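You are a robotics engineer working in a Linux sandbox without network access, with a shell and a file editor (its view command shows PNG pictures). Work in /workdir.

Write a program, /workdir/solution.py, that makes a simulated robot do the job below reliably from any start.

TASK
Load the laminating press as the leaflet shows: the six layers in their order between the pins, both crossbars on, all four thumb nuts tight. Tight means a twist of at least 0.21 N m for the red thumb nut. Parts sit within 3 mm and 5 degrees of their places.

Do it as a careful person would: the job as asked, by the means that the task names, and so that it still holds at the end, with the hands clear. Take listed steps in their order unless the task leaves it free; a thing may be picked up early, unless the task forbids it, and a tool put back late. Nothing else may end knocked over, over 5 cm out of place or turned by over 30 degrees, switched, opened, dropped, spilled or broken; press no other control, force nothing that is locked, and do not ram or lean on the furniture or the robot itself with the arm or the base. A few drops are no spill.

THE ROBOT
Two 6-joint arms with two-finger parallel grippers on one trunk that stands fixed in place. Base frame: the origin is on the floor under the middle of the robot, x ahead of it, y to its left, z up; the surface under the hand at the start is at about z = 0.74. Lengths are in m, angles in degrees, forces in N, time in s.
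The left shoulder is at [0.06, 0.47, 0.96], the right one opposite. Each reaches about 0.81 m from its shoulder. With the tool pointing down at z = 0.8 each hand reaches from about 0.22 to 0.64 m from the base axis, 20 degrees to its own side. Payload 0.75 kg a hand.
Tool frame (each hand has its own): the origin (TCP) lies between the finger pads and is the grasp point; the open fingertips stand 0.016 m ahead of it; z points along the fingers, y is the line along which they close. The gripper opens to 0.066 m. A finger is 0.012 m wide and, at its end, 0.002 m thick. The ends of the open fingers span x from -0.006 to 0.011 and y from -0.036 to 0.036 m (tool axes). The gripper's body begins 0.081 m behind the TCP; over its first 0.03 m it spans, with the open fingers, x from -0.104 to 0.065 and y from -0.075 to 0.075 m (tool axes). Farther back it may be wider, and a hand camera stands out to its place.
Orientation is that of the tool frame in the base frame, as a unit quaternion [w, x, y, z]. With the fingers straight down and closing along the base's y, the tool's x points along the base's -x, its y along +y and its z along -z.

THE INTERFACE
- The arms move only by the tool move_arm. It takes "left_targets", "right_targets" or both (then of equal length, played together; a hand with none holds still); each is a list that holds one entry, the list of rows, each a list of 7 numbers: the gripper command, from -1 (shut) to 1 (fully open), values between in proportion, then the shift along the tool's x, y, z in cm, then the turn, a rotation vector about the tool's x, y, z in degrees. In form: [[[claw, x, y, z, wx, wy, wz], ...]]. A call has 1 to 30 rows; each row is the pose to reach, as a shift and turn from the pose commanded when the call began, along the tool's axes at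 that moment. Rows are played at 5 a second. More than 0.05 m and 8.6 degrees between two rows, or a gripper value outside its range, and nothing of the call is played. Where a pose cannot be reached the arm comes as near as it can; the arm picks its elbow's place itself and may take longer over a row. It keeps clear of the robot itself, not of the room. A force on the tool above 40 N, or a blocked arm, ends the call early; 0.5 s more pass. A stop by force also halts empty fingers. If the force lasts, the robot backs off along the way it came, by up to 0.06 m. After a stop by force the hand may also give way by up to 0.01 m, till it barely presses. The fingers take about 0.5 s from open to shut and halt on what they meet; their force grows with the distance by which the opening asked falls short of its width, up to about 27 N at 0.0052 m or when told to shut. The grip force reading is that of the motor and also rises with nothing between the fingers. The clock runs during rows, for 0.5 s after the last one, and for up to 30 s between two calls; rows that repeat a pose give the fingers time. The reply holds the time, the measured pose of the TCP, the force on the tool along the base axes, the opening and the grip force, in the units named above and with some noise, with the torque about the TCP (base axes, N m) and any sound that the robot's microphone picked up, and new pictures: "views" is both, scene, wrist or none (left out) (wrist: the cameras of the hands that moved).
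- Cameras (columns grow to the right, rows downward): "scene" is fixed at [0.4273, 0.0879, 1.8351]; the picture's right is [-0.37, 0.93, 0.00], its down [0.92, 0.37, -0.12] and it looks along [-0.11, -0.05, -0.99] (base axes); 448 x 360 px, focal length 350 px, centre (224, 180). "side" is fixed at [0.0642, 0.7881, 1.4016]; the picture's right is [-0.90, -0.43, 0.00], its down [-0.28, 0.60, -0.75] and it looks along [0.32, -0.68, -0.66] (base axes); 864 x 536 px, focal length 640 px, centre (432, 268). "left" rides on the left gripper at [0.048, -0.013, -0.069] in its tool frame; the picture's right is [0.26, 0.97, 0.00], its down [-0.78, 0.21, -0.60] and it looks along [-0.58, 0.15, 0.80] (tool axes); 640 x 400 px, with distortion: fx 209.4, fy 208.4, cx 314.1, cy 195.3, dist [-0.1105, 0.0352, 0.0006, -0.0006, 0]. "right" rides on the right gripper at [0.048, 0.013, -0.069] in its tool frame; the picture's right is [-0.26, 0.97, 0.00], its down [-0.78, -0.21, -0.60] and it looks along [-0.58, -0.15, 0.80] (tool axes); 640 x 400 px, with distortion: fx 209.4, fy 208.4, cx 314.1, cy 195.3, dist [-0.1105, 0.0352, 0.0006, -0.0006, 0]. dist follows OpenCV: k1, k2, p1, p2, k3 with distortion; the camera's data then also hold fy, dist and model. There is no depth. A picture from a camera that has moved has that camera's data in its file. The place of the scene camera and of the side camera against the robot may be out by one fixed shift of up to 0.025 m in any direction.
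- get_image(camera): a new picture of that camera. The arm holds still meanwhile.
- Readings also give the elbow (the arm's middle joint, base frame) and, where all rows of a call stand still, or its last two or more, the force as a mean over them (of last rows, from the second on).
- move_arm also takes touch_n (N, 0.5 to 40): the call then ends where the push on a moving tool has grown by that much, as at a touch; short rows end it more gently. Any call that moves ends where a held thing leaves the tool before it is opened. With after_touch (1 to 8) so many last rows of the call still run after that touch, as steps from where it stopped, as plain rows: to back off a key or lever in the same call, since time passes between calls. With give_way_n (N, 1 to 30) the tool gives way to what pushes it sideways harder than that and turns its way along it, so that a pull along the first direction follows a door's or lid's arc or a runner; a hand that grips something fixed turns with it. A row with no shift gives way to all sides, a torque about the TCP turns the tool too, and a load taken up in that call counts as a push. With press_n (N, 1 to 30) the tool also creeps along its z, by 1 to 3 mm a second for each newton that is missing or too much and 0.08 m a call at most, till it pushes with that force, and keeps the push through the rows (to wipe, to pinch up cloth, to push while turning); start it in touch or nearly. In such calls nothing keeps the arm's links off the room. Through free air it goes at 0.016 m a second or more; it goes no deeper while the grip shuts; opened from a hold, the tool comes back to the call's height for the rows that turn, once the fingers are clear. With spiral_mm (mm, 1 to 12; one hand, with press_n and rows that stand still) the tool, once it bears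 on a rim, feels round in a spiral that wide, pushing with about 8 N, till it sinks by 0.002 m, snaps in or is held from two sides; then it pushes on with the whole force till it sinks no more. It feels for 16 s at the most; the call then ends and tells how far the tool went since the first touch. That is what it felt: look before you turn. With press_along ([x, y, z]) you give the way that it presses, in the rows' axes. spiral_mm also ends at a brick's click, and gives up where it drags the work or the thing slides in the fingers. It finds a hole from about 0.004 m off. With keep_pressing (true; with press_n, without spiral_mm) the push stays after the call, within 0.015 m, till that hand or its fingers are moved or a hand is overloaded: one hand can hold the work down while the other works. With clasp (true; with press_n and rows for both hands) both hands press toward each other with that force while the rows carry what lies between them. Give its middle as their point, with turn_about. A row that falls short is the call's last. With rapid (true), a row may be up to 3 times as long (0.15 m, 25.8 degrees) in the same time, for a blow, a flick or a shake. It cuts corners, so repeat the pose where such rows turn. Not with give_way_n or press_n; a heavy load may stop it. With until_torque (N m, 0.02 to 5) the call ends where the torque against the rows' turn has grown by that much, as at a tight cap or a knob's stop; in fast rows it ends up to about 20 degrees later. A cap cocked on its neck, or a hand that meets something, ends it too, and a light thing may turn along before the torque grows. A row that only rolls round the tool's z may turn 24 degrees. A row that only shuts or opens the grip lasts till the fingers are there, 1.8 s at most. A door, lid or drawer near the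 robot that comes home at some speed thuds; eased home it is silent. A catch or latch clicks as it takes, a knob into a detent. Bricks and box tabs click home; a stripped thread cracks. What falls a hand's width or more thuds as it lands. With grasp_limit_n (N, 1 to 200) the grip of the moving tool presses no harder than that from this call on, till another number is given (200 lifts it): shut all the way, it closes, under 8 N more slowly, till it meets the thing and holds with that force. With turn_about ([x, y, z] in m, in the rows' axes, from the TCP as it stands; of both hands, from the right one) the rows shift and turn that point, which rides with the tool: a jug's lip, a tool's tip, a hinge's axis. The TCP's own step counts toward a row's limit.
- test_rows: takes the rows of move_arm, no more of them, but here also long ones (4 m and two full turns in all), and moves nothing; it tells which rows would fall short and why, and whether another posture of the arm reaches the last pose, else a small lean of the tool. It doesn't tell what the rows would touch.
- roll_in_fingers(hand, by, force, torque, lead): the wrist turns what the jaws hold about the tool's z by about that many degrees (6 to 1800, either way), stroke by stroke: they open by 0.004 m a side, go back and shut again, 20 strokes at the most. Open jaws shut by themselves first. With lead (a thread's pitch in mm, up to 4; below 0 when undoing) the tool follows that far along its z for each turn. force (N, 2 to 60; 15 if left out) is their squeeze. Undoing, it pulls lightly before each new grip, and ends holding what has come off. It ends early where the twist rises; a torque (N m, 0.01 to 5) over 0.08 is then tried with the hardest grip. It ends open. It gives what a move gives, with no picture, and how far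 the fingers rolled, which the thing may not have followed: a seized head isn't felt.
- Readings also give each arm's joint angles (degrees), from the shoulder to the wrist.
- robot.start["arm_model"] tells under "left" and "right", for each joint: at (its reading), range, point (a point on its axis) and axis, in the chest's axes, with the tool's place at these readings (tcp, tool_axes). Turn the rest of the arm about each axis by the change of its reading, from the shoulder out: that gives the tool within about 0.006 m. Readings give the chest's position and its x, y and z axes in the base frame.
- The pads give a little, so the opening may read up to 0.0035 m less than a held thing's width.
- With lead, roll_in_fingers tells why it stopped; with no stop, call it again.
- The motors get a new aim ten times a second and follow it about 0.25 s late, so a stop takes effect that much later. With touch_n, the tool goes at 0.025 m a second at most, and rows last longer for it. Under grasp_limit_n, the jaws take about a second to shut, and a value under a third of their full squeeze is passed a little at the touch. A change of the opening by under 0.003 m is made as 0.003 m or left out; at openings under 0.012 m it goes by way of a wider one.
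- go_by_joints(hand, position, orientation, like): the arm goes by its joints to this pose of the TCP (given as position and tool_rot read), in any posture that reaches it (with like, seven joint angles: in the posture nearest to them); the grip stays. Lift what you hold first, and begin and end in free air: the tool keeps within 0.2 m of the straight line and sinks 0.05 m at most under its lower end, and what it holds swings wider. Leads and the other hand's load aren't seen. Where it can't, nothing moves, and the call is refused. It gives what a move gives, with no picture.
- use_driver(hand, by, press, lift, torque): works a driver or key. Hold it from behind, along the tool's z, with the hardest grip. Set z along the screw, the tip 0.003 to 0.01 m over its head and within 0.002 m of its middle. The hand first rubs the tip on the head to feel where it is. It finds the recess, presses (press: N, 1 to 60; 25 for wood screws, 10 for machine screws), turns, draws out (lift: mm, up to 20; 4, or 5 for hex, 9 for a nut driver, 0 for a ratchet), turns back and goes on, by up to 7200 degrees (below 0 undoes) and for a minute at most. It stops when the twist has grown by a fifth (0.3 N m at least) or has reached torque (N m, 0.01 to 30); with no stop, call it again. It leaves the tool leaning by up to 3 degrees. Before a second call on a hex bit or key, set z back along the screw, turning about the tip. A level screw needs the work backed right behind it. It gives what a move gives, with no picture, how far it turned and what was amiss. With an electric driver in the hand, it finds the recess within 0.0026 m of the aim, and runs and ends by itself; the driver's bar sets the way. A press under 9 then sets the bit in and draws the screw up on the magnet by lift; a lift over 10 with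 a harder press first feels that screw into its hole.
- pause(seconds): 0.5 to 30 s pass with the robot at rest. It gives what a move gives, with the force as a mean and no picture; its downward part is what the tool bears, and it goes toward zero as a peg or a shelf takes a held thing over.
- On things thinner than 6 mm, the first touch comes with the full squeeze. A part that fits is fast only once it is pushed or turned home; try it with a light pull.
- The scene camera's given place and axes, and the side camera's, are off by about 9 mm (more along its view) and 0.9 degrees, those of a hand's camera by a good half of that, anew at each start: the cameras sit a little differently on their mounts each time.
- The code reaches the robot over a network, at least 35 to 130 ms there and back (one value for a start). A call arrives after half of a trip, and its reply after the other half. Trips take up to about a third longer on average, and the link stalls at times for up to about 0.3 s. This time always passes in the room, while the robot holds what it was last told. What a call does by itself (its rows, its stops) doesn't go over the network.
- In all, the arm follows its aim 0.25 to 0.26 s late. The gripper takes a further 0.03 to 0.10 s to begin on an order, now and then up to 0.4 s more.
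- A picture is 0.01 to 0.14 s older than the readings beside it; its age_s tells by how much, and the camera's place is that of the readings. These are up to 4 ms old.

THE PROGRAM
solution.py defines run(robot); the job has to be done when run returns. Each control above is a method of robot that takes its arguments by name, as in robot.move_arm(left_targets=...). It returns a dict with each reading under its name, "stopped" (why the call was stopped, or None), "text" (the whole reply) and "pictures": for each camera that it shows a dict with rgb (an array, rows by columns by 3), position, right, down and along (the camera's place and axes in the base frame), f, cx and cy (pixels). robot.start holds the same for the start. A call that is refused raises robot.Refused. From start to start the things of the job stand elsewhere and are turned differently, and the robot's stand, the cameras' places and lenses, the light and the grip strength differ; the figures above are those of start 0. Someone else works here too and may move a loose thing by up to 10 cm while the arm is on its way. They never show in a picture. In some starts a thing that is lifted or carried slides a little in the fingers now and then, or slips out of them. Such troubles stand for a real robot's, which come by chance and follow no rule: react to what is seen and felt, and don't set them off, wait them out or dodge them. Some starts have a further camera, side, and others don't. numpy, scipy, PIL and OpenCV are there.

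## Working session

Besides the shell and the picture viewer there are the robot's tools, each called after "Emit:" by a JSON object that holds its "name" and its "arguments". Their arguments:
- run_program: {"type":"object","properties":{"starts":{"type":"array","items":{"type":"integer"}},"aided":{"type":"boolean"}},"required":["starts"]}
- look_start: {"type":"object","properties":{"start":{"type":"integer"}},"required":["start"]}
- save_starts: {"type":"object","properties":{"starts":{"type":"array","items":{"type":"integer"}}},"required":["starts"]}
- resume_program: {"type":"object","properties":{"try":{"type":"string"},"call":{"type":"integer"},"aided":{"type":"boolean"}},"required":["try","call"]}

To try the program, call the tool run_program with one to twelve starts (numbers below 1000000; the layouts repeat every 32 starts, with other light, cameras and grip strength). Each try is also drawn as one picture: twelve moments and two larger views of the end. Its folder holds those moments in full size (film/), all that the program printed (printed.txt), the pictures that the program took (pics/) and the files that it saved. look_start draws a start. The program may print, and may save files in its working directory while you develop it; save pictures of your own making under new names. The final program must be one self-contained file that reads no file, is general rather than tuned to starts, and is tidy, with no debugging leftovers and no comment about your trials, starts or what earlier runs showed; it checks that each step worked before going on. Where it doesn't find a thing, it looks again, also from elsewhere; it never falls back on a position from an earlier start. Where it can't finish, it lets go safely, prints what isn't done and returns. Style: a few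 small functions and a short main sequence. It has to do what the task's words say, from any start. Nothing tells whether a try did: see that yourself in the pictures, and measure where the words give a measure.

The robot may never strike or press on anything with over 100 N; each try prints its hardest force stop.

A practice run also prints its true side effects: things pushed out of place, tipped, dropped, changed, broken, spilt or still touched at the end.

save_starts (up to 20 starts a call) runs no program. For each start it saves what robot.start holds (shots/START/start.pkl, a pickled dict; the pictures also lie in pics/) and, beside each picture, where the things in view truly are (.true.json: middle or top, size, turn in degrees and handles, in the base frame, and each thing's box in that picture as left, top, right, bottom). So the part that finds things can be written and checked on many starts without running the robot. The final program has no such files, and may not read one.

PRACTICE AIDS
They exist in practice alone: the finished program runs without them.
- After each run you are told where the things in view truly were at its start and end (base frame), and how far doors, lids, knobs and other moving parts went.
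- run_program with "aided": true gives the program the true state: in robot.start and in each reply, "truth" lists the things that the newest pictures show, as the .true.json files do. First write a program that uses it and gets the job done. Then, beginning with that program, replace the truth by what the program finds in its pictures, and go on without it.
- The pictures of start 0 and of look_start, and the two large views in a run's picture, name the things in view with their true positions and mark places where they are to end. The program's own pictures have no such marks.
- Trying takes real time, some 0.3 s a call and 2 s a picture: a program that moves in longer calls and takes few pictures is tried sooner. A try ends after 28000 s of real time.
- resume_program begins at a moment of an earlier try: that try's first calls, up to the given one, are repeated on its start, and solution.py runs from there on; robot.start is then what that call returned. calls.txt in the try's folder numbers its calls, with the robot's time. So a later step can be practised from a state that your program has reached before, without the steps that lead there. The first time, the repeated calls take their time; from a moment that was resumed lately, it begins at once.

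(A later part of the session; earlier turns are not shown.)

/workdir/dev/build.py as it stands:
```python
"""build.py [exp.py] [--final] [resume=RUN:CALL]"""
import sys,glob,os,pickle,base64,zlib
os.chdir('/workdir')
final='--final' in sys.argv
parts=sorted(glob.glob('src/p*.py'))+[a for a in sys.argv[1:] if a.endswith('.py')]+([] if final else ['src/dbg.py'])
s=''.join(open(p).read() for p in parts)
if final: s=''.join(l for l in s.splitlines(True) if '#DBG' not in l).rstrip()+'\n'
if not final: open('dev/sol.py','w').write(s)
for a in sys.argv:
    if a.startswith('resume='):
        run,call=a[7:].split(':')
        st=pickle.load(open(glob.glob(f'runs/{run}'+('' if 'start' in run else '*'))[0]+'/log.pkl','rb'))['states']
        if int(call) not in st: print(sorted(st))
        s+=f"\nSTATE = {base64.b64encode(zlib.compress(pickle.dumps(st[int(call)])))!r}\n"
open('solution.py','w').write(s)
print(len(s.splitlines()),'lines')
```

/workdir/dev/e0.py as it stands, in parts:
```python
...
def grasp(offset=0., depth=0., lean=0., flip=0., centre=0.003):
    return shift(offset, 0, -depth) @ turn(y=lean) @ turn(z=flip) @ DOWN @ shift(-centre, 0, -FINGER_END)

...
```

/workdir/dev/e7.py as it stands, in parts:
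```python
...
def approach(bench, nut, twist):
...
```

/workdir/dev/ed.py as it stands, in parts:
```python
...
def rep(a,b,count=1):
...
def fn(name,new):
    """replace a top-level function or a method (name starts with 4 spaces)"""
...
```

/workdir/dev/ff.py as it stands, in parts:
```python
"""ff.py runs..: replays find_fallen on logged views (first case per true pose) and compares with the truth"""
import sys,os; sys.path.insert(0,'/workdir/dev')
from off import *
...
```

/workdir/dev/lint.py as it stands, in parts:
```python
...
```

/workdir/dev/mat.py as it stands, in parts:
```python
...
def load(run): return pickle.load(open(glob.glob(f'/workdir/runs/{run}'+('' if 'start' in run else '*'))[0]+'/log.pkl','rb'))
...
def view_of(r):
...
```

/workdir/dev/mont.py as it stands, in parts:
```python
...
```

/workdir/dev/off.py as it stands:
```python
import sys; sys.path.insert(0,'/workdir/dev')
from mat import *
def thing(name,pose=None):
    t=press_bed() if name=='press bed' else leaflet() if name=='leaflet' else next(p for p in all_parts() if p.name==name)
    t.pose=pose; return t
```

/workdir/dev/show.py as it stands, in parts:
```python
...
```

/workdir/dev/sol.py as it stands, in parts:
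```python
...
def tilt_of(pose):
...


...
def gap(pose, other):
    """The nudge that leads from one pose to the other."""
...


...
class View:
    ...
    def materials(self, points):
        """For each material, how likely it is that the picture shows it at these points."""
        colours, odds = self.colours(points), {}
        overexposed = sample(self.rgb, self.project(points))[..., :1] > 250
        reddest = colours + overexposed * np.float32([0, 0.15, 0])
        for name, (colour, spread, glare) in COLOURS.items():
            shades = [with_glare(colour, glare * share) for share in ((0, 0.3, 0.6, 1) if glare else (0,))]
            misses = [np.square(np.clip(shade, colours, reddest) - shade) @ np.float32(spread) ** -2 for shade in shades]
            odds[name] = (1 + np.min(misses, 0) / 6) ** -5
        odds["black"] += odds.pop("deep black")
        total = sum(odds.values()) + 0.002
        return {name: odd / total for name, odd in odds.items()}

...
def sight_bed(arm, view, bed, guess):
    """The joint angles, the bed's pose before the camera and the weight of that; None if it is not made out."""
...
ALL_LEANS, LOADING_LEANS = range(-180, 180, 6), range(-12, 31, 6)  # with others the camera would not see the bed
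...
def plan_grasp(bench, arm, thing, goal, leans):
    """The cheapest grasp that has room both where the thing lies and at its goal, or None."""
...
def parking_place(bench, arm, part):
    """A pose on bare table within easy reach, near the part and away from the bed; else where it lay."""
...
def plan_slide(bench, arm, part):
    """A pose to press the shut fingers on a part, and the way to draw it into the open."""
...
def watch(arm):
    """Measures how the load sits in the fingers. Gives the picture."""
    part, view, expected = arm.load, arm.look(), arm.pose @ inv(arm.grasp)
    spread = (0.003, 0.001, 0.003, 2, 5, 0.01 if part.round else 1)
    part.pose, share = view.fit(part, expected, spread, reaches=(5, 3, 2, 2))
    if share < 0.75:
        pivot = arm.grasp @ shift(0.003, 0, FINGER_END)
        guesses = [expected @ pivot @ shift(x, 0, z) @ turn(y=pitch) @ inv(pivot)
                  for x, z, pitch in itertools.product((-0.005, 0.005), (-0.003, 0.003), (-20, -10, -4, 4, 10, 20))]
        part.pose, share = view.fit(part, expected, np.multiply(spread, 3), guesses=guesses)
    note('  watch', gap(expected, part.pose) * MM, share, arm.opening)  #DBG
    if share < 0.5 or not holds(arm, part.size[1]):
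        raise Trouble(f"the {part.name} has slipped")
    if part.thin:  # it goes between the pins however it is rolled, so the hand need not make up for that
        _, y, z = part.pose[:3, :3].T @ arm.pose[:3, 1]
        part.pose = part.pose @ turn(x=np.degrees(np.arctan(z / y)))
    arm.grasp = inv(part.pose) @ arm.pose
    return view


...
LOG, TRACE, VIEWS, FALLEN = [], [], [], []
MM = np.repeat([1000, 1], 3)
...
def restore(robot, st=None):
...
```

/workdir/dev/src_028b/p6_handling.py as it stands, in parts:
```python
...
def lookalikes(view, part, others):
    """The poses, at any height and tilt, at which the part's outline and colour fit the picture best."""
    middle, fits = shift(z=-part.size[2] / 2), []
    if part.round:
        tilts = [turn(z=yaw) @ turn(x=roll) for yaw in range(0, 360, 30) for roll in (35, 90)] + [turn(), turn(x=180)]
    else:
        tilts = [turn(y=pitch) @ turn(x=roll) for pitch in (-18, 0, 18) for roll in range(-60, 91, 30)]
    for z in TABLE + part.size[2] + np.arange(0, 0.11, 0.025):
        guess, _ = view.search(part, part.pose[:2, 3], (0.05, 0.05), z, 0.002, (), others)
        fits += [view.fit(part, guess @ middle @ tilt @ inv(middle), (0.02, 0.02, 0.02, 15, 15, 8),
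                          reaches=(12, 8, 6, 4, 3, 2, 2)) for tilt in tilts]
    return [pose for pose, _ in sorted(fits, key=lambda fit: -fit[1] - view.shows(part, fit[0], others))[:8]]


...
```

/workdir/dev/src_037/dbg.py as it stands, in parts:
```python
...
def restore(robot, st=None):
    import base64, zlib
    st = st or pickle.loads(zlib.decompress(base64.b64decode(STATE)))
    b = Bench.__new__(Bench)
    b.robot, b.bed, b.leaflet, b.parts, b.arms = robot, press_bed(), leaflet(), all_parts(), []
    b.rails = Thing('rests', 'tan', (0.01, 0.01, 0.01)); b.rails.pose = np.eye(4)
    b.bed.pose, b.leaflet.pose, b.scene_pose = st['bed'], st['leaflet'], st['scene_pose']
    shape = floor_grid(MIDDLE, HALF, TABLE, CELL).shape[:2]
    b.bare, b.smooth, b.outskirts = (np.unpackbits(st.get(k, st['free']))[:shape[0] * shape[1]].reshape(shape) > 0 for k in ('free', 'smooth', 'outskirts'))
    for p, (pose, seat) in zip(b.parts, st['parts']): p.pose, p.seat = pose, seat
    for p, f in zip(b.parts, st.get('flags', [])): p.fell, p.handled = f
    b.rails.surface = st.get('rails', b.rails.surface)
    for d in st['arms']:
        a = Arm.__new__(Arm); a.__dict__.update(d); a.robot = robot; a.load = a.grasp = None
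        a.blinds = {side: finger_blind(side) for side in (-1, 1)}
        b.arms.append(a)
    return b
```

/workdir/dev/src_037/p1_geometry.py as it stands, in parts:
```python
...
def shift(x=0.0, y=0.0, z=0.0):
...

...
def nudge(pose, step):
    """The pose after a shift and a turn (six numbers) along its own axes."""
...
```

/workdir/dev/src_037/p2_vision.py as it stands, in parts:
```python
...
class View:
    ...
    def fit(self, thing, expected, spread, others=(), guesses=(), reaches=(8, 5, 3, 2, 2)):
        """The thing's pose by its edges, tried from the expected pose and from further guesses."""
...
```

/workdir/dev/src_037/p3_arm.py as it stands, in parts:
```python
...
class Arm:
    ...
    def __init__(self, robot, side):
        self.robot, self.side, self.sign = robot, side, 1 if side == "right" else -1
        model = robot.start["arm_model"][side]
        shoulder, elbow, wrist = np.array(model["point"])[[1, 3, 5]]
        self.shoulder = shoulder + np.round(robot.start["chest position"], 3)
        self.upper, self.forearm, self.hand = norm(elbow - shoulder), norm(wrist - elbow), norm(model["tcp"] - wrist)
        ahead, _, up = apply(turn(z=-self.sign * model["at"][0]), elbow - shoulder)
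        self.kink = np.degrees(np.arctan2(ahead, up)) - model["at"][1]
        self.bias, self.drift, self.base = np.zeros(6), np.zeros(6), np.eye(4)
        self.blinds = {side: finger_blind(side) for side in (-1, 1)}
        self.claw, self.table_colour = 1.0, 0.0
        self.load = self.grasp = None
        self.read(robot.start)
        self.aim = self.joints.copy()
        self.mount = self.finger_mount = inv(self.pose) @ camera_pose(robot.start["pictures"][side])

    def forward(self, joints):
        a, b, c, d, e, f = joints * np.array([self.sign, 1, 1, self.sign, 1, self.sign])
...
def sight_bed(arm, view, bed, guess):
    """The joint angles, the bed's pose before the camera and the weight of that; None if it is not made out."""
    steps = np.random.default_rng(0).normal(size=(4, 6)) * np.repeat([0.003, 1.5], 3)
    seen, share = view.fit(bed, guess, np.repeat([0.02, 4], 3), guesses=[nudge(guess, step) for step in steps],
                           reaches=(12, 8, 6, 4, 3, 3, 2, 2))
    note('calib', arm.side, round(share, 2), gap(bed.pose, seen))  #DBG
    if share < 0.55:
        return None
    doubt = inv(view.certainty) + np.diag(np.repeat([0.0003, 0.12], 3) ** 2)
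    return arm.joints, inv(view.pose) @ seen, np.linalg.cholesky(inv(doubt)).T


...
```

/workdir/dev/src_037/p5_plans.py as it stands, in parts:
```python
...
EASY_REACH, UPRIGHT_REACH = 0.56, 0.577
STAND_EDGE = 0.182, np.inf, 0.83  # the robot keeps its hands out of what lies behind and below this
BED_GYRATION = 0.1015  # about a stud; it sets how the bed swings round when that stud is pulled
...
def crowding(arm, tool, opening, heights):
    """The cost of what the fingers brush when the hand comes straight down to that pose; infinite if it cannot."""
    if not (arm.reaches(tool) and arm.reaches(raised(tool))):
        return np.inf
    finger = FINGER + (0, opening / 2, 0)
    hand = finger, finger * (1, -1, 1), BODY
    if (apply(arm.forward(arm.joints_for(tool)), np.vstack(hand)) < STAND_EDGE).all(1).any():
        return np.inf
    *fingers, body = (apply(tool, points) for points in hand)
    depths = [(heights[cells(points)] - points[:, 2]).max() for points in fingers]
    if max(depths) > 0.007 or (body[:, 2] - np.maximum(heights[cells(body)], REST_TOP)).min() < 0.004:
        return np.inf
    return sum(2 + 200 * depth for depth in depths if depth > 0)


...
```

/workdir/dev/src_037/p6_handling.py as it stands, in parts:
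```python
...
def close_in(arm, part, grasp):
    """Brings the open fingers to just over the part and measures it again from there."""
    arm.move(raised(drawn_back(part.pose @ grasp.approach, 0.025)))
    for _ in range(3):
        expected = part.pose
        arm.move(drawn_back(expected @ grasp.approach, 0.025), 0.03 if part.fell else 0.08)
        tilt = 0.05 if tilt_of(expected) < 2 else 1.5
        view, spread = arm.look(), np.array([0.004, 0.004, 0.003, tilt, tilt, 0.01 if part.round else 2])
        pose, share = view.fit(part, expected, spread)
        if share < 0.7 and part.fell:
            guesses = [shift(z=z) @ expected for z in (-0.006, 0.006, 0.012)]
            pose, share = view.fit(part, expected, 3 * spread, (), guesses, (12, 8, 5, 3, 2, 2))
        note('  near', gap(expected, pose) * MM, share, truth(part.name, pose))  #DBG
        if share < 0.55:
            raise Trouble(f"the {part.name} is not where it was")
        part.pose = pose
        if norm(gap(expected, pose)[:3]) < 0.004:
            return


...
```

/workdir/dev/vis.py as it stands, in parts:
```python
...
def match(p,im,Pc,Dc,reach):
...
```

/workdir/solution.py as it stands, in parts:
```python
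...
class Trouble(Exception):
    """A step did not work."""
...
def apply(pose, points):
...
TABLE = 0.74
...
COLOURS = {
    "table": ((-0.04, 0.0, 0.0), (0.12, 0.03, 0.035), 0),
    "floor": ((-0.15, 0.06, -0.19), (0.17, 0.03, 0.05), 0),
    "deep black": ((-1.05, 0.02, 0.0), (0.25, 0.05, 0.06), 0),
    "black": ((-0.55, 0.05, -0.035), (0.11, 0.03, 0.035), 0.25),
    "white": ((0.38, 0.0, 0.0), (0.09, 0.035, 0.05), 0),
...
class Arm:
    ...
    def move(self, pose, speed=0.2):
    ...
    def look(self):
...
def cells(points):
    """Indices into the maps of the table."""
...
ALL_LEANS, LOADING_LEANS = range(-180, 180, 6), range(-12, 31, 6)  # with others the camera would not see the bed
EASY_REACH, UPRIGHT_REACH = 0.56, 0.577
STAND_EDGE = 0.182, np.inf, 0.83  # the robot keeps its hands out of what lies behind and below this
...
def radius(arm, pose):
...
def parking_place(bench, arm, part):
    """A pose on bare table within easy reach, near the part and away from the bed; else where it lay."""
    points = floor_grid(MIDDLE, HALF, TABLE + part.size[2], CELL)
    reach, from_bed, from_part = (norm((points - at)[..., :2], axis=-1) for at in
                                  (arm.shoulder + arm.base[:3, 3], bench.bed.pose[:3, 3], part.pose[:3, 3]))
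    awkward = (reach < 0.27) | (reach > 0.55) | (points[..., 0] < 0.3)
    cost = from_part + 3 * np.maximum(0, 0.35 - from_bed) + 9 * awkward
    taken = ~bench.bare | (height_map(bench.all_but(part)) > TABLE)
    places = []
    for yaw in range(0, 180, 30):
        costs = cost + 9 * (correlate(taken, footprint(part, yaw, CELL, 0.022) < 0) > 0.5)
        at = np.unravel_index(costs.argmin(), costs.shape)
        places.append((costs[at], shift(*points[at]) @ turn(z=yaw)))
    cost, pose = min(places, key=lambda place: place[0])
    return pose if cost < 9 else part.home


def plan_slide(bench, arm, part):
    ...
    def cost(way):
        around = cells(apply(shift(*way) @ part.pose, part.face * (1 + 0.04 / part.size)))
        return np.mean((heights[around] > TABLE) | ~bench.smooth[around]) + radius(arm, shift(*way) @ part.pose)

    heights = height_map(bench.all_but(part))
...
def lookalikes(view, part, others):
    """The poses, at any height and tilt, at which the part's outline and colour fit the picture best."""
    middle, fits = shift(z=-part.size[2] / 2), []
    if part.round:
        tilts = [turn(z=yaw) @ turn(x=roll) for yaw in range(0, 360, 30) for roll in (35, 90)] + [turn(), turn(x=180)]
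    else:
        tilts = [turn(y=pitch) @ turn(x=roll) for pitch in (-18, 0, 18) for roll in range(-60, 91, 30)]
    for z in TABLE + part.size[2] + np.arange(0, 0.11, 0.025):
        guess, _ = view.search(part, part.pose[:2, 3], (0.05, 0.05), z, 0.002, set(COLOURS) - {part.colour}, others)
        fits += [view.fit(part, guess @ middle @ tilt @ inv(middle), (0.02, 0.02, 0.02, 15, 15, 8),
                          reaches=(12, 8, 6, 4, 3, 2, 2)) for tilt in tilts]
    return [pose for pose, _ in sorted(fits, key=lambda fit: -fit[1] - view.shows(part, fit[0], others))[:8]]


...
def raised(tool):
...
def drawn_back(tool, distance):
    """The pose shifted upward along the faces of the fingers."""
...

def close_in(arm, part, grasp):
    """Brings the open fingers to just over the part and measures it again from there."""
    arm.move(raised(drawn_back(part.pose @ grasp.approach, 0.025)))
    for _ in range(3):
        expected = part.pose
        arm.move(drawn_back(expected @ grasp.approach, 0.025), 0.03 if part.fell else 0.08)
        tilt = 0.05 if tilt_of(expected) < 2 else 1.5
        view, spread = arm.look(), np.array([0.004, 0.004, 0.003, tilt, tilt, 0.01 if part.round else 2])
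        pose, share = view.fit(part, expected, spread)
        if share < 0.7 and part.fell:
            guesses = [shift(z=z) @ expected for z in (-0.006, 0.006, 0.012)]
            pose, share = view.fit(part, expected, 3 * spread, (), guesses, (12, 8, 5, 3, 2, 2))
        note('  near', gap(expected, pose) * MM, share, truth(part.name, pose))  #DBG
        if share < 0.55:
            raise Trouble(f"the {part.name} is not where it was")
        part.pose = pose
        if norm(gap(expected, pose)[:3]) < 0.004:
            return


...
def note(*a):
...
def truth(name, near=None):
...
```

```bash
cd /workdir && cat > dev/t.py <<'E'
import sys; sys.path.insert(0,'/workdir/dev')
from ed import *
rep('''    steps = np.random.default_rng(0).normal(size=(4, 6)) * np.repeat([0.003, 1.5], 3)
    seen, share = view.fit(bed, guess, np.repeat([0.02, 4], 3), guesses=[nudge(guess, step) for step in steps],
                           reaches=(12, 8, 6, 4, 3, 3, 2, 2))
''','''    spread = np.repeat([0.02, 4], 3)
    steps = np.random.default_rng(0).normal(size=(30, 6)) * np.linspace(0.15 * spread, 0.6 * spread, 30)
    guess, _ = view.fit(bed, guess, spread, (), [nudge(guess, step) for step in steps], (12, 8, 6, 4, 3, 3, 2))
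    seen, share = view.fit(bed, guess, spread, reaches=(2, 2))
''')
rep('''                self.aim = self.joints.copy()
                return False
''','''                self.aim = self.joints.copy()
                self.berth += 0.005 * ("robot's body" in reply["text"])
                return False
''')
rep('''        self.claw, self.table_colour = 1.0, 0.0
''','''        self.claw, self.table_colour = 1.0, 0.0
        self.berth = 0.012  # the room that the hand leaves round the robot's stand
''')
rep("STAND_EDGE = 0.182, np.inf, 0.83  #","STAND_EDGE = np.array([0.174, np.inf, 0.825])  #")
rep("np.vstack(hand)) < STAND_EDGE).all(1)","np.vstack(hand)) < STAND_EDGE + arm.berth).all(1)")
rep('''        if share < 0.7 and part.fell:
            guesses = [shift(z=z) @ expected for z in (-0.006, 0.006, 0.012)]
            pose, share = view.fit(part, expected, 3 * spread, (), guesses, (12, 8, 5, 3, 2, 2))
''','''        if share < (0.7 if part.fell else 0.55):
            guesses, spread[3:5] = [shift(z=z) @ expected for z in (-0.006, 0.006, 0.012)], 1.5
            pose, share = view.fit(part, expected, 3 * spread, (), guesses, (12, 8, 5, 3, 2, 2))
''')
rep("a.robot = robot; a.load = a.grasp = None","a.robot = robot; a.load = a.grasp = None; a.berth = 0.012")
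E
python3 dev/t.py && python3 dev/build.py && python3 dev/lint.py; grep -h " near " runs/03[67]_*/trace.txt runs/026_*/trace.txt | sed 's/\] /]|/' | awk -F'|' '{split($2,a," "); if (a[1]<0.75) print}' | cut -c1-150
```

```text
1658 lines
undefined STATE restore
unused restore
unused __getattr__
176 v37:   near [5.27 0.25 -1.20 0.0028 -0.0025 0.63]|0.589 [([0.322, -0.347, 0.761], -70.0, 7)]
178 v38:   near [1.07 -0.0477 0.66 0.0027 -0.0014 -0.0797]|0.597 [([0.322, -0.347, 0.761], -70.0, 7)]
135 v30:   near [-5.48 1.94 -0.62 -0.0022 0.0055 -0.20]|0.663 [([0.264, -0.08, 0.758], -87.0, 5)]
137 v31:   near [0.48 0.0585 -0.0569 -0.0018 0.003 -0.0402]|0.676 [([0.264, -0.08, 0.758], -87.0, 5)]
155 v34:   near [-4.04 1.73 -0.42 -0.0018 0.0053 -0.26]|0.679 [([0.267, -0.073, 0.758], -87.0, 5)]
157 v35:   near [0.25 0.0623 -0.0297 -0.0008 0.0037 -0.0279]|0.68 [([0.267, -0.073, 0.758], -87.0, 5)]
177 v38:   near [-2.64 1.33 2.11 -0.0019 0.0028 -0.69]|0.635 [([0.27, -0.084, 0.758], 94.0, 5)]
196 v41:   near [-9.01 0.51 -1.34 0.0016 0.0052 0.92]|0.612 [([0.271, -0.079, 0.758], 95.0, 5)]
198 v42:   near [-4.23 0.51 1.89 0.0017 0.0031 -0.0519]|0.612 [([0.271, -0.079, 0.758], 95.0, 5)]
200 v43:   near [-3.54 0.75 1.58 0.0015 0.0031 0.0194]|0.652 [([0.271, -0.079, 0.758], 95.0, 5)]
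218 v46:   near [-6.82 1.48 1.79 -0.001 0.0019 -0.53]|0.712 [([0.271, -0.061, 0.757], 95.0, 5)]
220 v47:   near [-1.50 -0.23 0.66 0.0003 0.002 0.0686]|0.7 [([0.271, -0.061, 0.757], 95.0, 5)]
242 v51:   near [-3.06 1.77 -1.03 -0.001 0.004 -0.18]|0.704 [([0.273, -0.05, 0.757], 95.0, 4)]
258 v53:   near [-3.32 1.42 0.61 -0.0003 0.0041 -0.84]|0.616 [([0.298, -0.229, 0.76], -85.0, 4)]
264 v65:   near [-0. 0.0214 0.0005 0. -0. 0.0016]|0 [([0.482, 0.069, 0.749], -98.0, 0)]
49 v16:   near [0.74 0.62 0.36 0.0001 -0.0096 -0.0332]|0.729 [([0.542, -0.335, 0.756], -82.0, 0)]
196 v45:   near [0.0569 0.28 2.47 -0.0001 -0.0012 -1.33]|0.514 [([0.322, -0.347, 0.761], -70.0, 7)]
213 v49:   near [4.49 -0.12 -1.82 0.0027 -0.0023 0.33]|0.593 [([0.322, -0.347, 0.761], -70.0, 7)]
215 v50:   near [0.48 0.43 0.16 0.0025 -0.0011 0.0562]|0.597 [([0.322, -0.347, 0.761], -70.0, 7)]
346 v80:   near [0.006 -1.64 0.37 -0. 0.0001 0.24]|0 [([0.491, -0.512, 0.749], 31.0, 0)]
163 v38:   near [-6.86 1.64 -0.91 -0.0025 0.0054 -0.0788]|0.644 [([0.264, -0.08, 0.758], -87.0, 5)]
165 v39:   near [0.16 -0.15 -0.17 -0.0018 0.0022 -0.0209]|0.632 [([0.264, -0.08, 0.758], -87.0, 5)]
334 v78:   near [0. 0. -0. 0. -0. 0.]|0 [([0.484, 0.21, 0.749], -91.0, 0)]
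374 v88:   near [-0.0385 0.0331 -0.0093 0. 0. -0.]|0 [([0.574, -0.421, 0.749], -66.0, 0)]
85 v30:   near [-4.44 0.46 0.0999 0.0011 0.0059 0.43]|0.709 [([0.29, -0.202, 0.757], -84.0, 4)]
87 v31:   near [-0.76 -0.0002 0.25 0.0014 0.0045 0.0235]|0.691 [([0.29, -0.202, 0.757], -84.0, 4)]
277 v70:   near [-0.29 -0.38 0.26 -0. 0.0001 -0.0796]|0 [([0.421, -0.524, 0.749], 179.0, 0)]
299 v75:   near [-0.0001 -0.23 -0.0435 0. 0. -0.0301]|0 [([0.523, 0.19, 0.749], -78.0, 0)]
318 v78:   near [0. 0. 0. 0. 0. 0.]|0 [([0.482, -0.048, 0.749], -87.0, 0)]
76 v25:   near [2.09 0.70 0.84 -0.0006 0.003 0.48]|0.638 [([0.324, -0.379, 0.76], -86.0, 4)]
309 v79:   near [-0.15 3.45 0.13 0. -0.0001 2.45]|0.124 [([0.535, -0.063, 0.749], -94.0, 0)]
245 v63:   near [-0.29 -0.71 0.0942 -0. -0. -0.0826]|0.0443 [([0.544, 0.17, 0.749], -86.0, 0)]
```

```bash
cd /workdir && cat > dev/t.py <<'E'
import sys,re; sys.path.insert(0,'/workdir/dev')
from off import *
import sol,time,os
for f in sorted(glob.glob('/workdir/runs/03[67]_*/trace.txt')):
    run=f.split('/')[3];L=None
    for l in open(f):
        m=re.match(r'\d+ v(\d+):   near \[.*?\] (\S+) (.*)',l)
        if m and float(m[2])<.75:
            L=L or load(run);r=L['views'][int(m[1])];v=view_of(r);F=r['fits'][0];part=thing(F['name']);e=F['expected']
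            sp=np.array([0.004, 0.004, 0.003, 1.5,1.5, 0.01 if part.round else 2])
            pose,share=v.fit(part,e,3*sp,(),[shift(z=z)@e for z in(-.006,.006,.012)],(12,8,5,3,2,2))
            print(run,m[1],F['name'],m[2],'->',round(share,2),'tilt',round(tilt_of(e),1),round(tilt_of(pose),1),(gap(e,pose)*MM).round(1),m[3][-12:])
            sol.VIEWS.clear()
E
python3 dev/t.py; python3 dev/show.py 037_start114 37 38 39 c=2
```

```text
036_start111 37 black caul 0.589 -> 0.99 tilt 1.7 7.1 [-2.5  0.4  2.1  1.3 -5.3  1.1] , -70.0, 7)]
036_start111 38 black caul 0.597 -> 0.99 tilt 1.7 7.1 [-8.2  0.1  3.1  1.3 -5.3  0.5] , -70.0, 7)]
036_start114 30 black caul 0.663 -> 0.95 tilt 1.4 4.5 [ 3.6  2.   0.7 -0.2  3.2 -0.5] , -87.0, 5)]
036_start114 31 black caul 0.676 -> 0.95 tilt 1.4 4.6 [ 9.1  0.2  1.1 -0.3  3.2 -0.4] , -87.0, 5)]
036_start114 34 black caul 0.679 -> 0.94 tilt 1.4 4.4 [ 3.3  1.8  0.4 -0.1  3.  -0.5] , -87.0, 5)]
036_start114 35 black caul 0.68 -> 0.95 tilt 1.4 4.4 [ 7.1  0.1  0.6  0.1  3.  -0.3] , -87.0, 5)]
036_start114 38 black caul 0.635 -> 0.98 tilt 0.0 4.7 [ 4.2  0.9 -1.   0.   4.7 -1.2] ], 94.0, 5)]
036_start114 41 black caul 0.612 -> 0.96 tilt 0.2 4.7 [ 4.8  0.8 -0.9  0.1  4.6 -1. ] ], 95.0, 5)]
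036_start114 42 black caul 0.612 -> 0.95 tilt 0.2 4.8 [14.  -0.1  0.5  0.2  4.6 -2. ] ], 95.0, 5)]
036_start114 43 black caul 0.652 -> 0.93 tilt 0.2 4.7 [18.2 -0.6 -1.7  0.1  4.6 -1.8] ], 95.0, 5)]
036_start114 46 black caul 0.712 -> 0.96 tilt 1.1 4.4 [-5.3  1.2  6.7  0.1  3.4 -0.3] ], 95.0, 5)]
036_start114 47 black caul 0.7 -> 0.97 tilt 1.1 4.3 [ 1.5 -0.4  4.4  0.2  3.2  0.2] ], 95.0, 5)]
036_start114 51 black caul 0.704 -> 0.88 tilt 0.8 5.6 [ 5.4  1.6  1.9 -0.1  4.8  0.1] ], 95.0, 4)]
036_start114 53 green backing strip 0.616 -> 0.97 tilt 0.8 4.1 [-2.2  1.3  1.2  0.1  3.3 -0.4] , -85.0, 4)]
036_start202 65 crossbar 0 -> 0.0 tilt 0.0 0.0 [-0.   1.   0.   0.  -0.   0.1] , -98.0, 0)]
036_start240 16 cork pad 0.729 -> 0.82 tilt 0.3 0.4 [-11.8  -0.2   8.   -0.3  -0.5   0. ] , -82.0, 0)]
037_start111 45 black caul 0.514 -> 0.98 tilt 1.3 7.1 [-2.6  0.1  2.6  1.6 -5.7  0.9] , -70.0, 7)]
037_start111 49 black caul 0.593 -> 0.99 tilt 1.3 7.2 [-3.6  0.1  2.2  1.4 -5.8  0.9] , -70.0, 7)]
037_start111 50 black caul 0.597 -> 0.99 tilt 1.3 7.1 [-7.7  0.7  4.1  1.4 -5.7  0.6] , -70.0, 7)]
037_start111 80 black caul 0 -> 0.35 tilt 0.0 0.6 [ 0.1 -6.8  1.7 -0.2  0.5  0.6] ], 31.0, 0)]
037_start114 38 black caul 0.644 -> 0.95 tilt 0.8 4.6 [ 3.9  1.8  0.4 -0.3  3.7 -0.5] , -87.0, 5)]
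037_start114 39 black caul 0.632 -> 0.94 tilt 0.8 4.6 [10.7  0.   1.2 -0.2  3.8 -0.5] , -87.0, 5)]
037_start114 78 crossbar 0 -> 0.04 tilt 0.0 1.2 [ 6.2  0.4  3.9 -0.5 -1.1  0.8] , -91.0, 0)]
037_start213 88 thumb nut 0 -> 0.0 tilt 0.0 0.0 [ 2.1 -1.   0.5  0.   0.   0. ] , -66.0, 0)]
037_start318 30 black caul 0.709 -> 0.99 tilt 1.2 4.3 [ 2.3  0.6  0.4 -0.   3.1 -0.5] , -84.0, 4)]
037_start318 31 black caul 0.691 -> 1.0 tilt 1.2 4.4 [ 7.   0.   0.3 -0.   3.2 -1. ] , -84.0, 4)]
037_start318 70 black caul 0 -> 0.0 tilt 0.1 0.2 [ 0.2 -0.3 -0.1  0.  -0.1 -0.1] , 179.0, 0)]
037_start340 75 crossbar 0 -> 0.11 tilt 0.0 0.4 [-7.3  8.4  3.4  0.4  0.3  1. ] , -78.0, 0)]
```

View /workdir/pics/a.png

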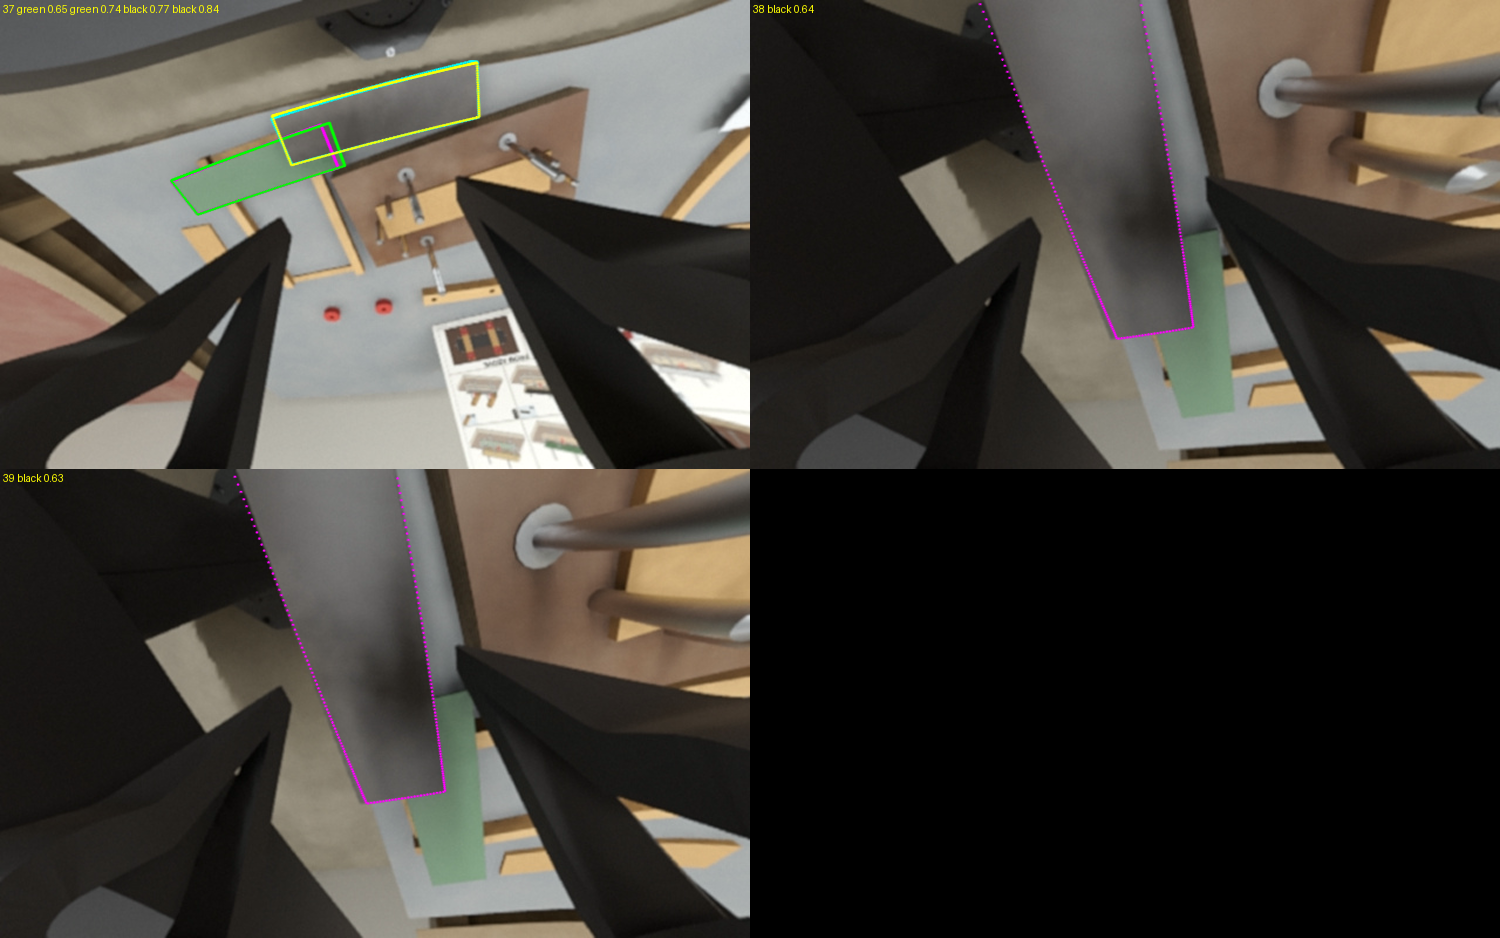

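```bash
cd /workdir && cat > dev/t.py <<'E'
import sys; sys.path.insert(0,'/workdir/dev')
from ed import *
fn('close_in','''
def measure_closely(view, part):
    """The pose of a part that lies just before the fingers, with more freedom only where that fits clearly better."""
    spread = np.array([0.004, 0.004, 0.003, 1.5, 1.5, 0.01 if part.round else 2])
    tilt = 0.03 if tilt_of(part.pose) < 2 else 1
    pose, share = view.fit(part, part.pose, spread * (1, 1, 1, tilt, tilt, 1))
    if share < 0.75:
        guesses = [shift(z=z) @ part.pose for z in (-0.006, 0.006, 0.012)]
        freer = view.fit(part, part.pose, 3 * spread, (), guesses, (12, 8, 5, 3, 2, 2))
        if freer[1] > share + 0.12:
            pose, share = freer
    note('  near', gap(part.pose, pose) * MM, share, truth(part.name, pose))  #DBG
    if share < 0.55:
        raise Trouble(f"the {part.name} is not where it was")
    return pose


def close_in(arm, part, grasp):
    """Brings the open fingers to just over the part and measures it again from there."""
    arm.move(raised(drawn_back(part.pose @ grasp.approach, 0.025)))
    for _ in range(3):
        expected = part.pose
        arm.move(drawn_back(expected @ grasp.approach, 0.025), 0.03 if part.fell else 0.08)
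        part.pose = measure_closely(arm.look(), part)
        if norm(gap(expected, part.pose)[:3]) < 0.004:
            return
''')
rep("0.002, set(COLOURS) - {part.colour}, others)","0.002, (), others)")
E
python3 dev/t.py && python3 dev/build.py --final && python3 dev/lint.py; awk 'length>120{print FILENAME": "FNR": "length}' solution.py; wc -l solution.py; grep -n "DBG\|note(\|truth" solution.py
```

```text
1533 lines
unused run
solution.py: 282: 121
1533 solution.py
```

```bash
cd /workdir && cat > dev/t.py <<'E'
import sys; sys.path.insert(0,'/workdir/dev')
from ed import *
rep('''            misses = [np.square(np.clip(shade, colours, reddest) - shade) @ np.float32(spread) ** -2 for shade in shades]
''','''            misses = [(np.clip(shade, colours, reddest) - shade) ** 2 @ np.float32(spread) ** -2 for shade in shades]
''')
rep('''                  for x, z, pitch in itertools.product((-0.005''','''                   for x, z, pitch in itertools.product((-0.005''')
E
python3 dev/t.py && python3 dev/build.py && cat > dev/t.py <<'E'
import sys,re; sys.path.insert(0,'/workdir/dev')
from off import *
import sol
L=load('037_start225');c=min(L['states']);b=restore(None,L['states'][c])
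for i in (1,2,3,11,13,14):
    r=L['views'][i];v=view_of(r);s=sight_bed(b.arms[i>10],v,b.bed,r['fits'][0]['expected']);print(sol.TRACE[-1], s is not None)
L=load('037_start114');r=L['views'][38];p=thing('black caul',r['fits'][0]['expected']);measure_closely(view_of(r),p);print(sol.TRACE[-1])
for run,c in (('037_start315',142),('037_start111',118)):
    L=load(run);b=restore(None,L['states'][c]);arm=b.arms[0];part=b.parts[2]
    for arm.berth in (.008,.012,.017,.022,.03):
        g=plan_grasp(b,arm,part,parking_place(b,arm,part),ALL_LEANS)
        print(run,arm.berth,g and (round(g.cost,1),g.approach[:3,3].round(3),round(tilt_of(g.approach))))
        if g is None:
            try: print(plan_slide(b,arm,part)[1])
            except Trouble as e: print(e)
E
python3 dev/t.py
```

```text
1665 lines
0 v0: calib left 0.85 [-0.0211 0.0243 -0.0018 -1.15 2.08 4.64] True
0 v1: calib left 0.87 [-0.001 0.0004 -0. 0.11 0.0472 0.0897] True
0 v2: calib left 0.89 [-0.0002 -0.0012 0.0007 -0.19 0.12 -0.14] True
0 v3: calib right 0.84 [-0.0236 0.0359 0.0086 0.96 -2.60 1.55] True
0 v4: calib right 0.87 [-0.0178 0.0378 0.0082 3.04 -2.19 1.62] True
0 v5: calib right 0.83 [-0.0303 0.0358 0.0127 1.00 -2.50 1.88] True
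0 v6:   near [3.89 1.80 0.39 -0.26 3.75 -0.49] 0.953 None
037_start315 0.008 (np.float64(1.7), array([-0.004, -0.001,  0.003]), 8)
037_start315 0.012 (np.float64(2.5), array([-0.02 , -0.001,  0.004]), 5)
037_start315 0.017 (np.float64(5.9), array([-0.03 , -0.001, -0.   ]), 17)
037_start315 0.022 (np.float64(6.4), array([-0.003, -0.001, -0.005]), 25)
037_start315 0.03 None
[-0.0078  0.029   0.    ]
037_start111 0.008 (np.float64(6.9), array([-0.046, -0.001,  0.003]), 8)
037_start111 0.012 (np.float64(7.4), array([-0.03 , -0.001, -0.   ]), 17)
037_start111 0.017 (np.float64(9.2), array([-0.053, -0.001,  0.001]), 12)
037_start111 0.022 None
[0.0078 0.029  0.    ]
037_start111 0.03 None
[0.0078 0.029  0.    ]
```

```bash
cd /workdir && cat > dev/t.py <<'E'
import sys; sys.path.insert(0,'/workdir/dev')
from ed import *
rep('''        around = cells(apply(shift(*way) @ part.pose, part.face * (1 + 0.04 / part.size)))
        return np.mean((heights[around] > TABLE) | ~bench.smooth[around]) + radius(arm, shift(*way) @ part.pose)
''','''        pose = shift(*way) @ part.pose
        around = cells(apply(pose, part.face * (1 + 0.04 / part.size)))
        cramped = np.mean((heights[around] > TABLE) | ~bench.smooth[around])
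        return cramped + radius(arm, pose) + 5 * max(0, CLEAR_OF_STAND - pose[0, 3])
''')
rep("(points[..., 0] < 0.3)","(points[..., 0] < CLEAR_OF_STAND)")
rep("EASY_REACH, UPRIGHT_REACH = 0.56, 0.577","EASY_REACH, UPRIGHT_REACH, CLEAR_OF_STAND = 0.56, 0.577, 0.3")
E
python3 dev/t.py && python3 dev/build.py && cat > dev/t.py <<'E'
import sys,re; sys.path.insert(0,'/workdir/dev')
from off import *
for run,c in (('037_start315',142),('037_start111',118)):
    L=load(run);b=restore(None,L['states'][c]);arm=b.arms[0];part=b.parts[2]
    print(plan_slide(b,arm,part)[1])
E
python3 dev/t.py; python3 dev/build.py --final && python3 dev/lint.py; awk 'length>120{print FILENAME": "FNR": "length}' solution.py; rm -rf dev/src_038; cp -r src dev/src_038; cp solution.py dev/final_038.py
```

```text
1667 lines
[ 0.015 -0.026  0.   ]
[0.0078 0.029  0.    ]
1535 lines
unused run
```

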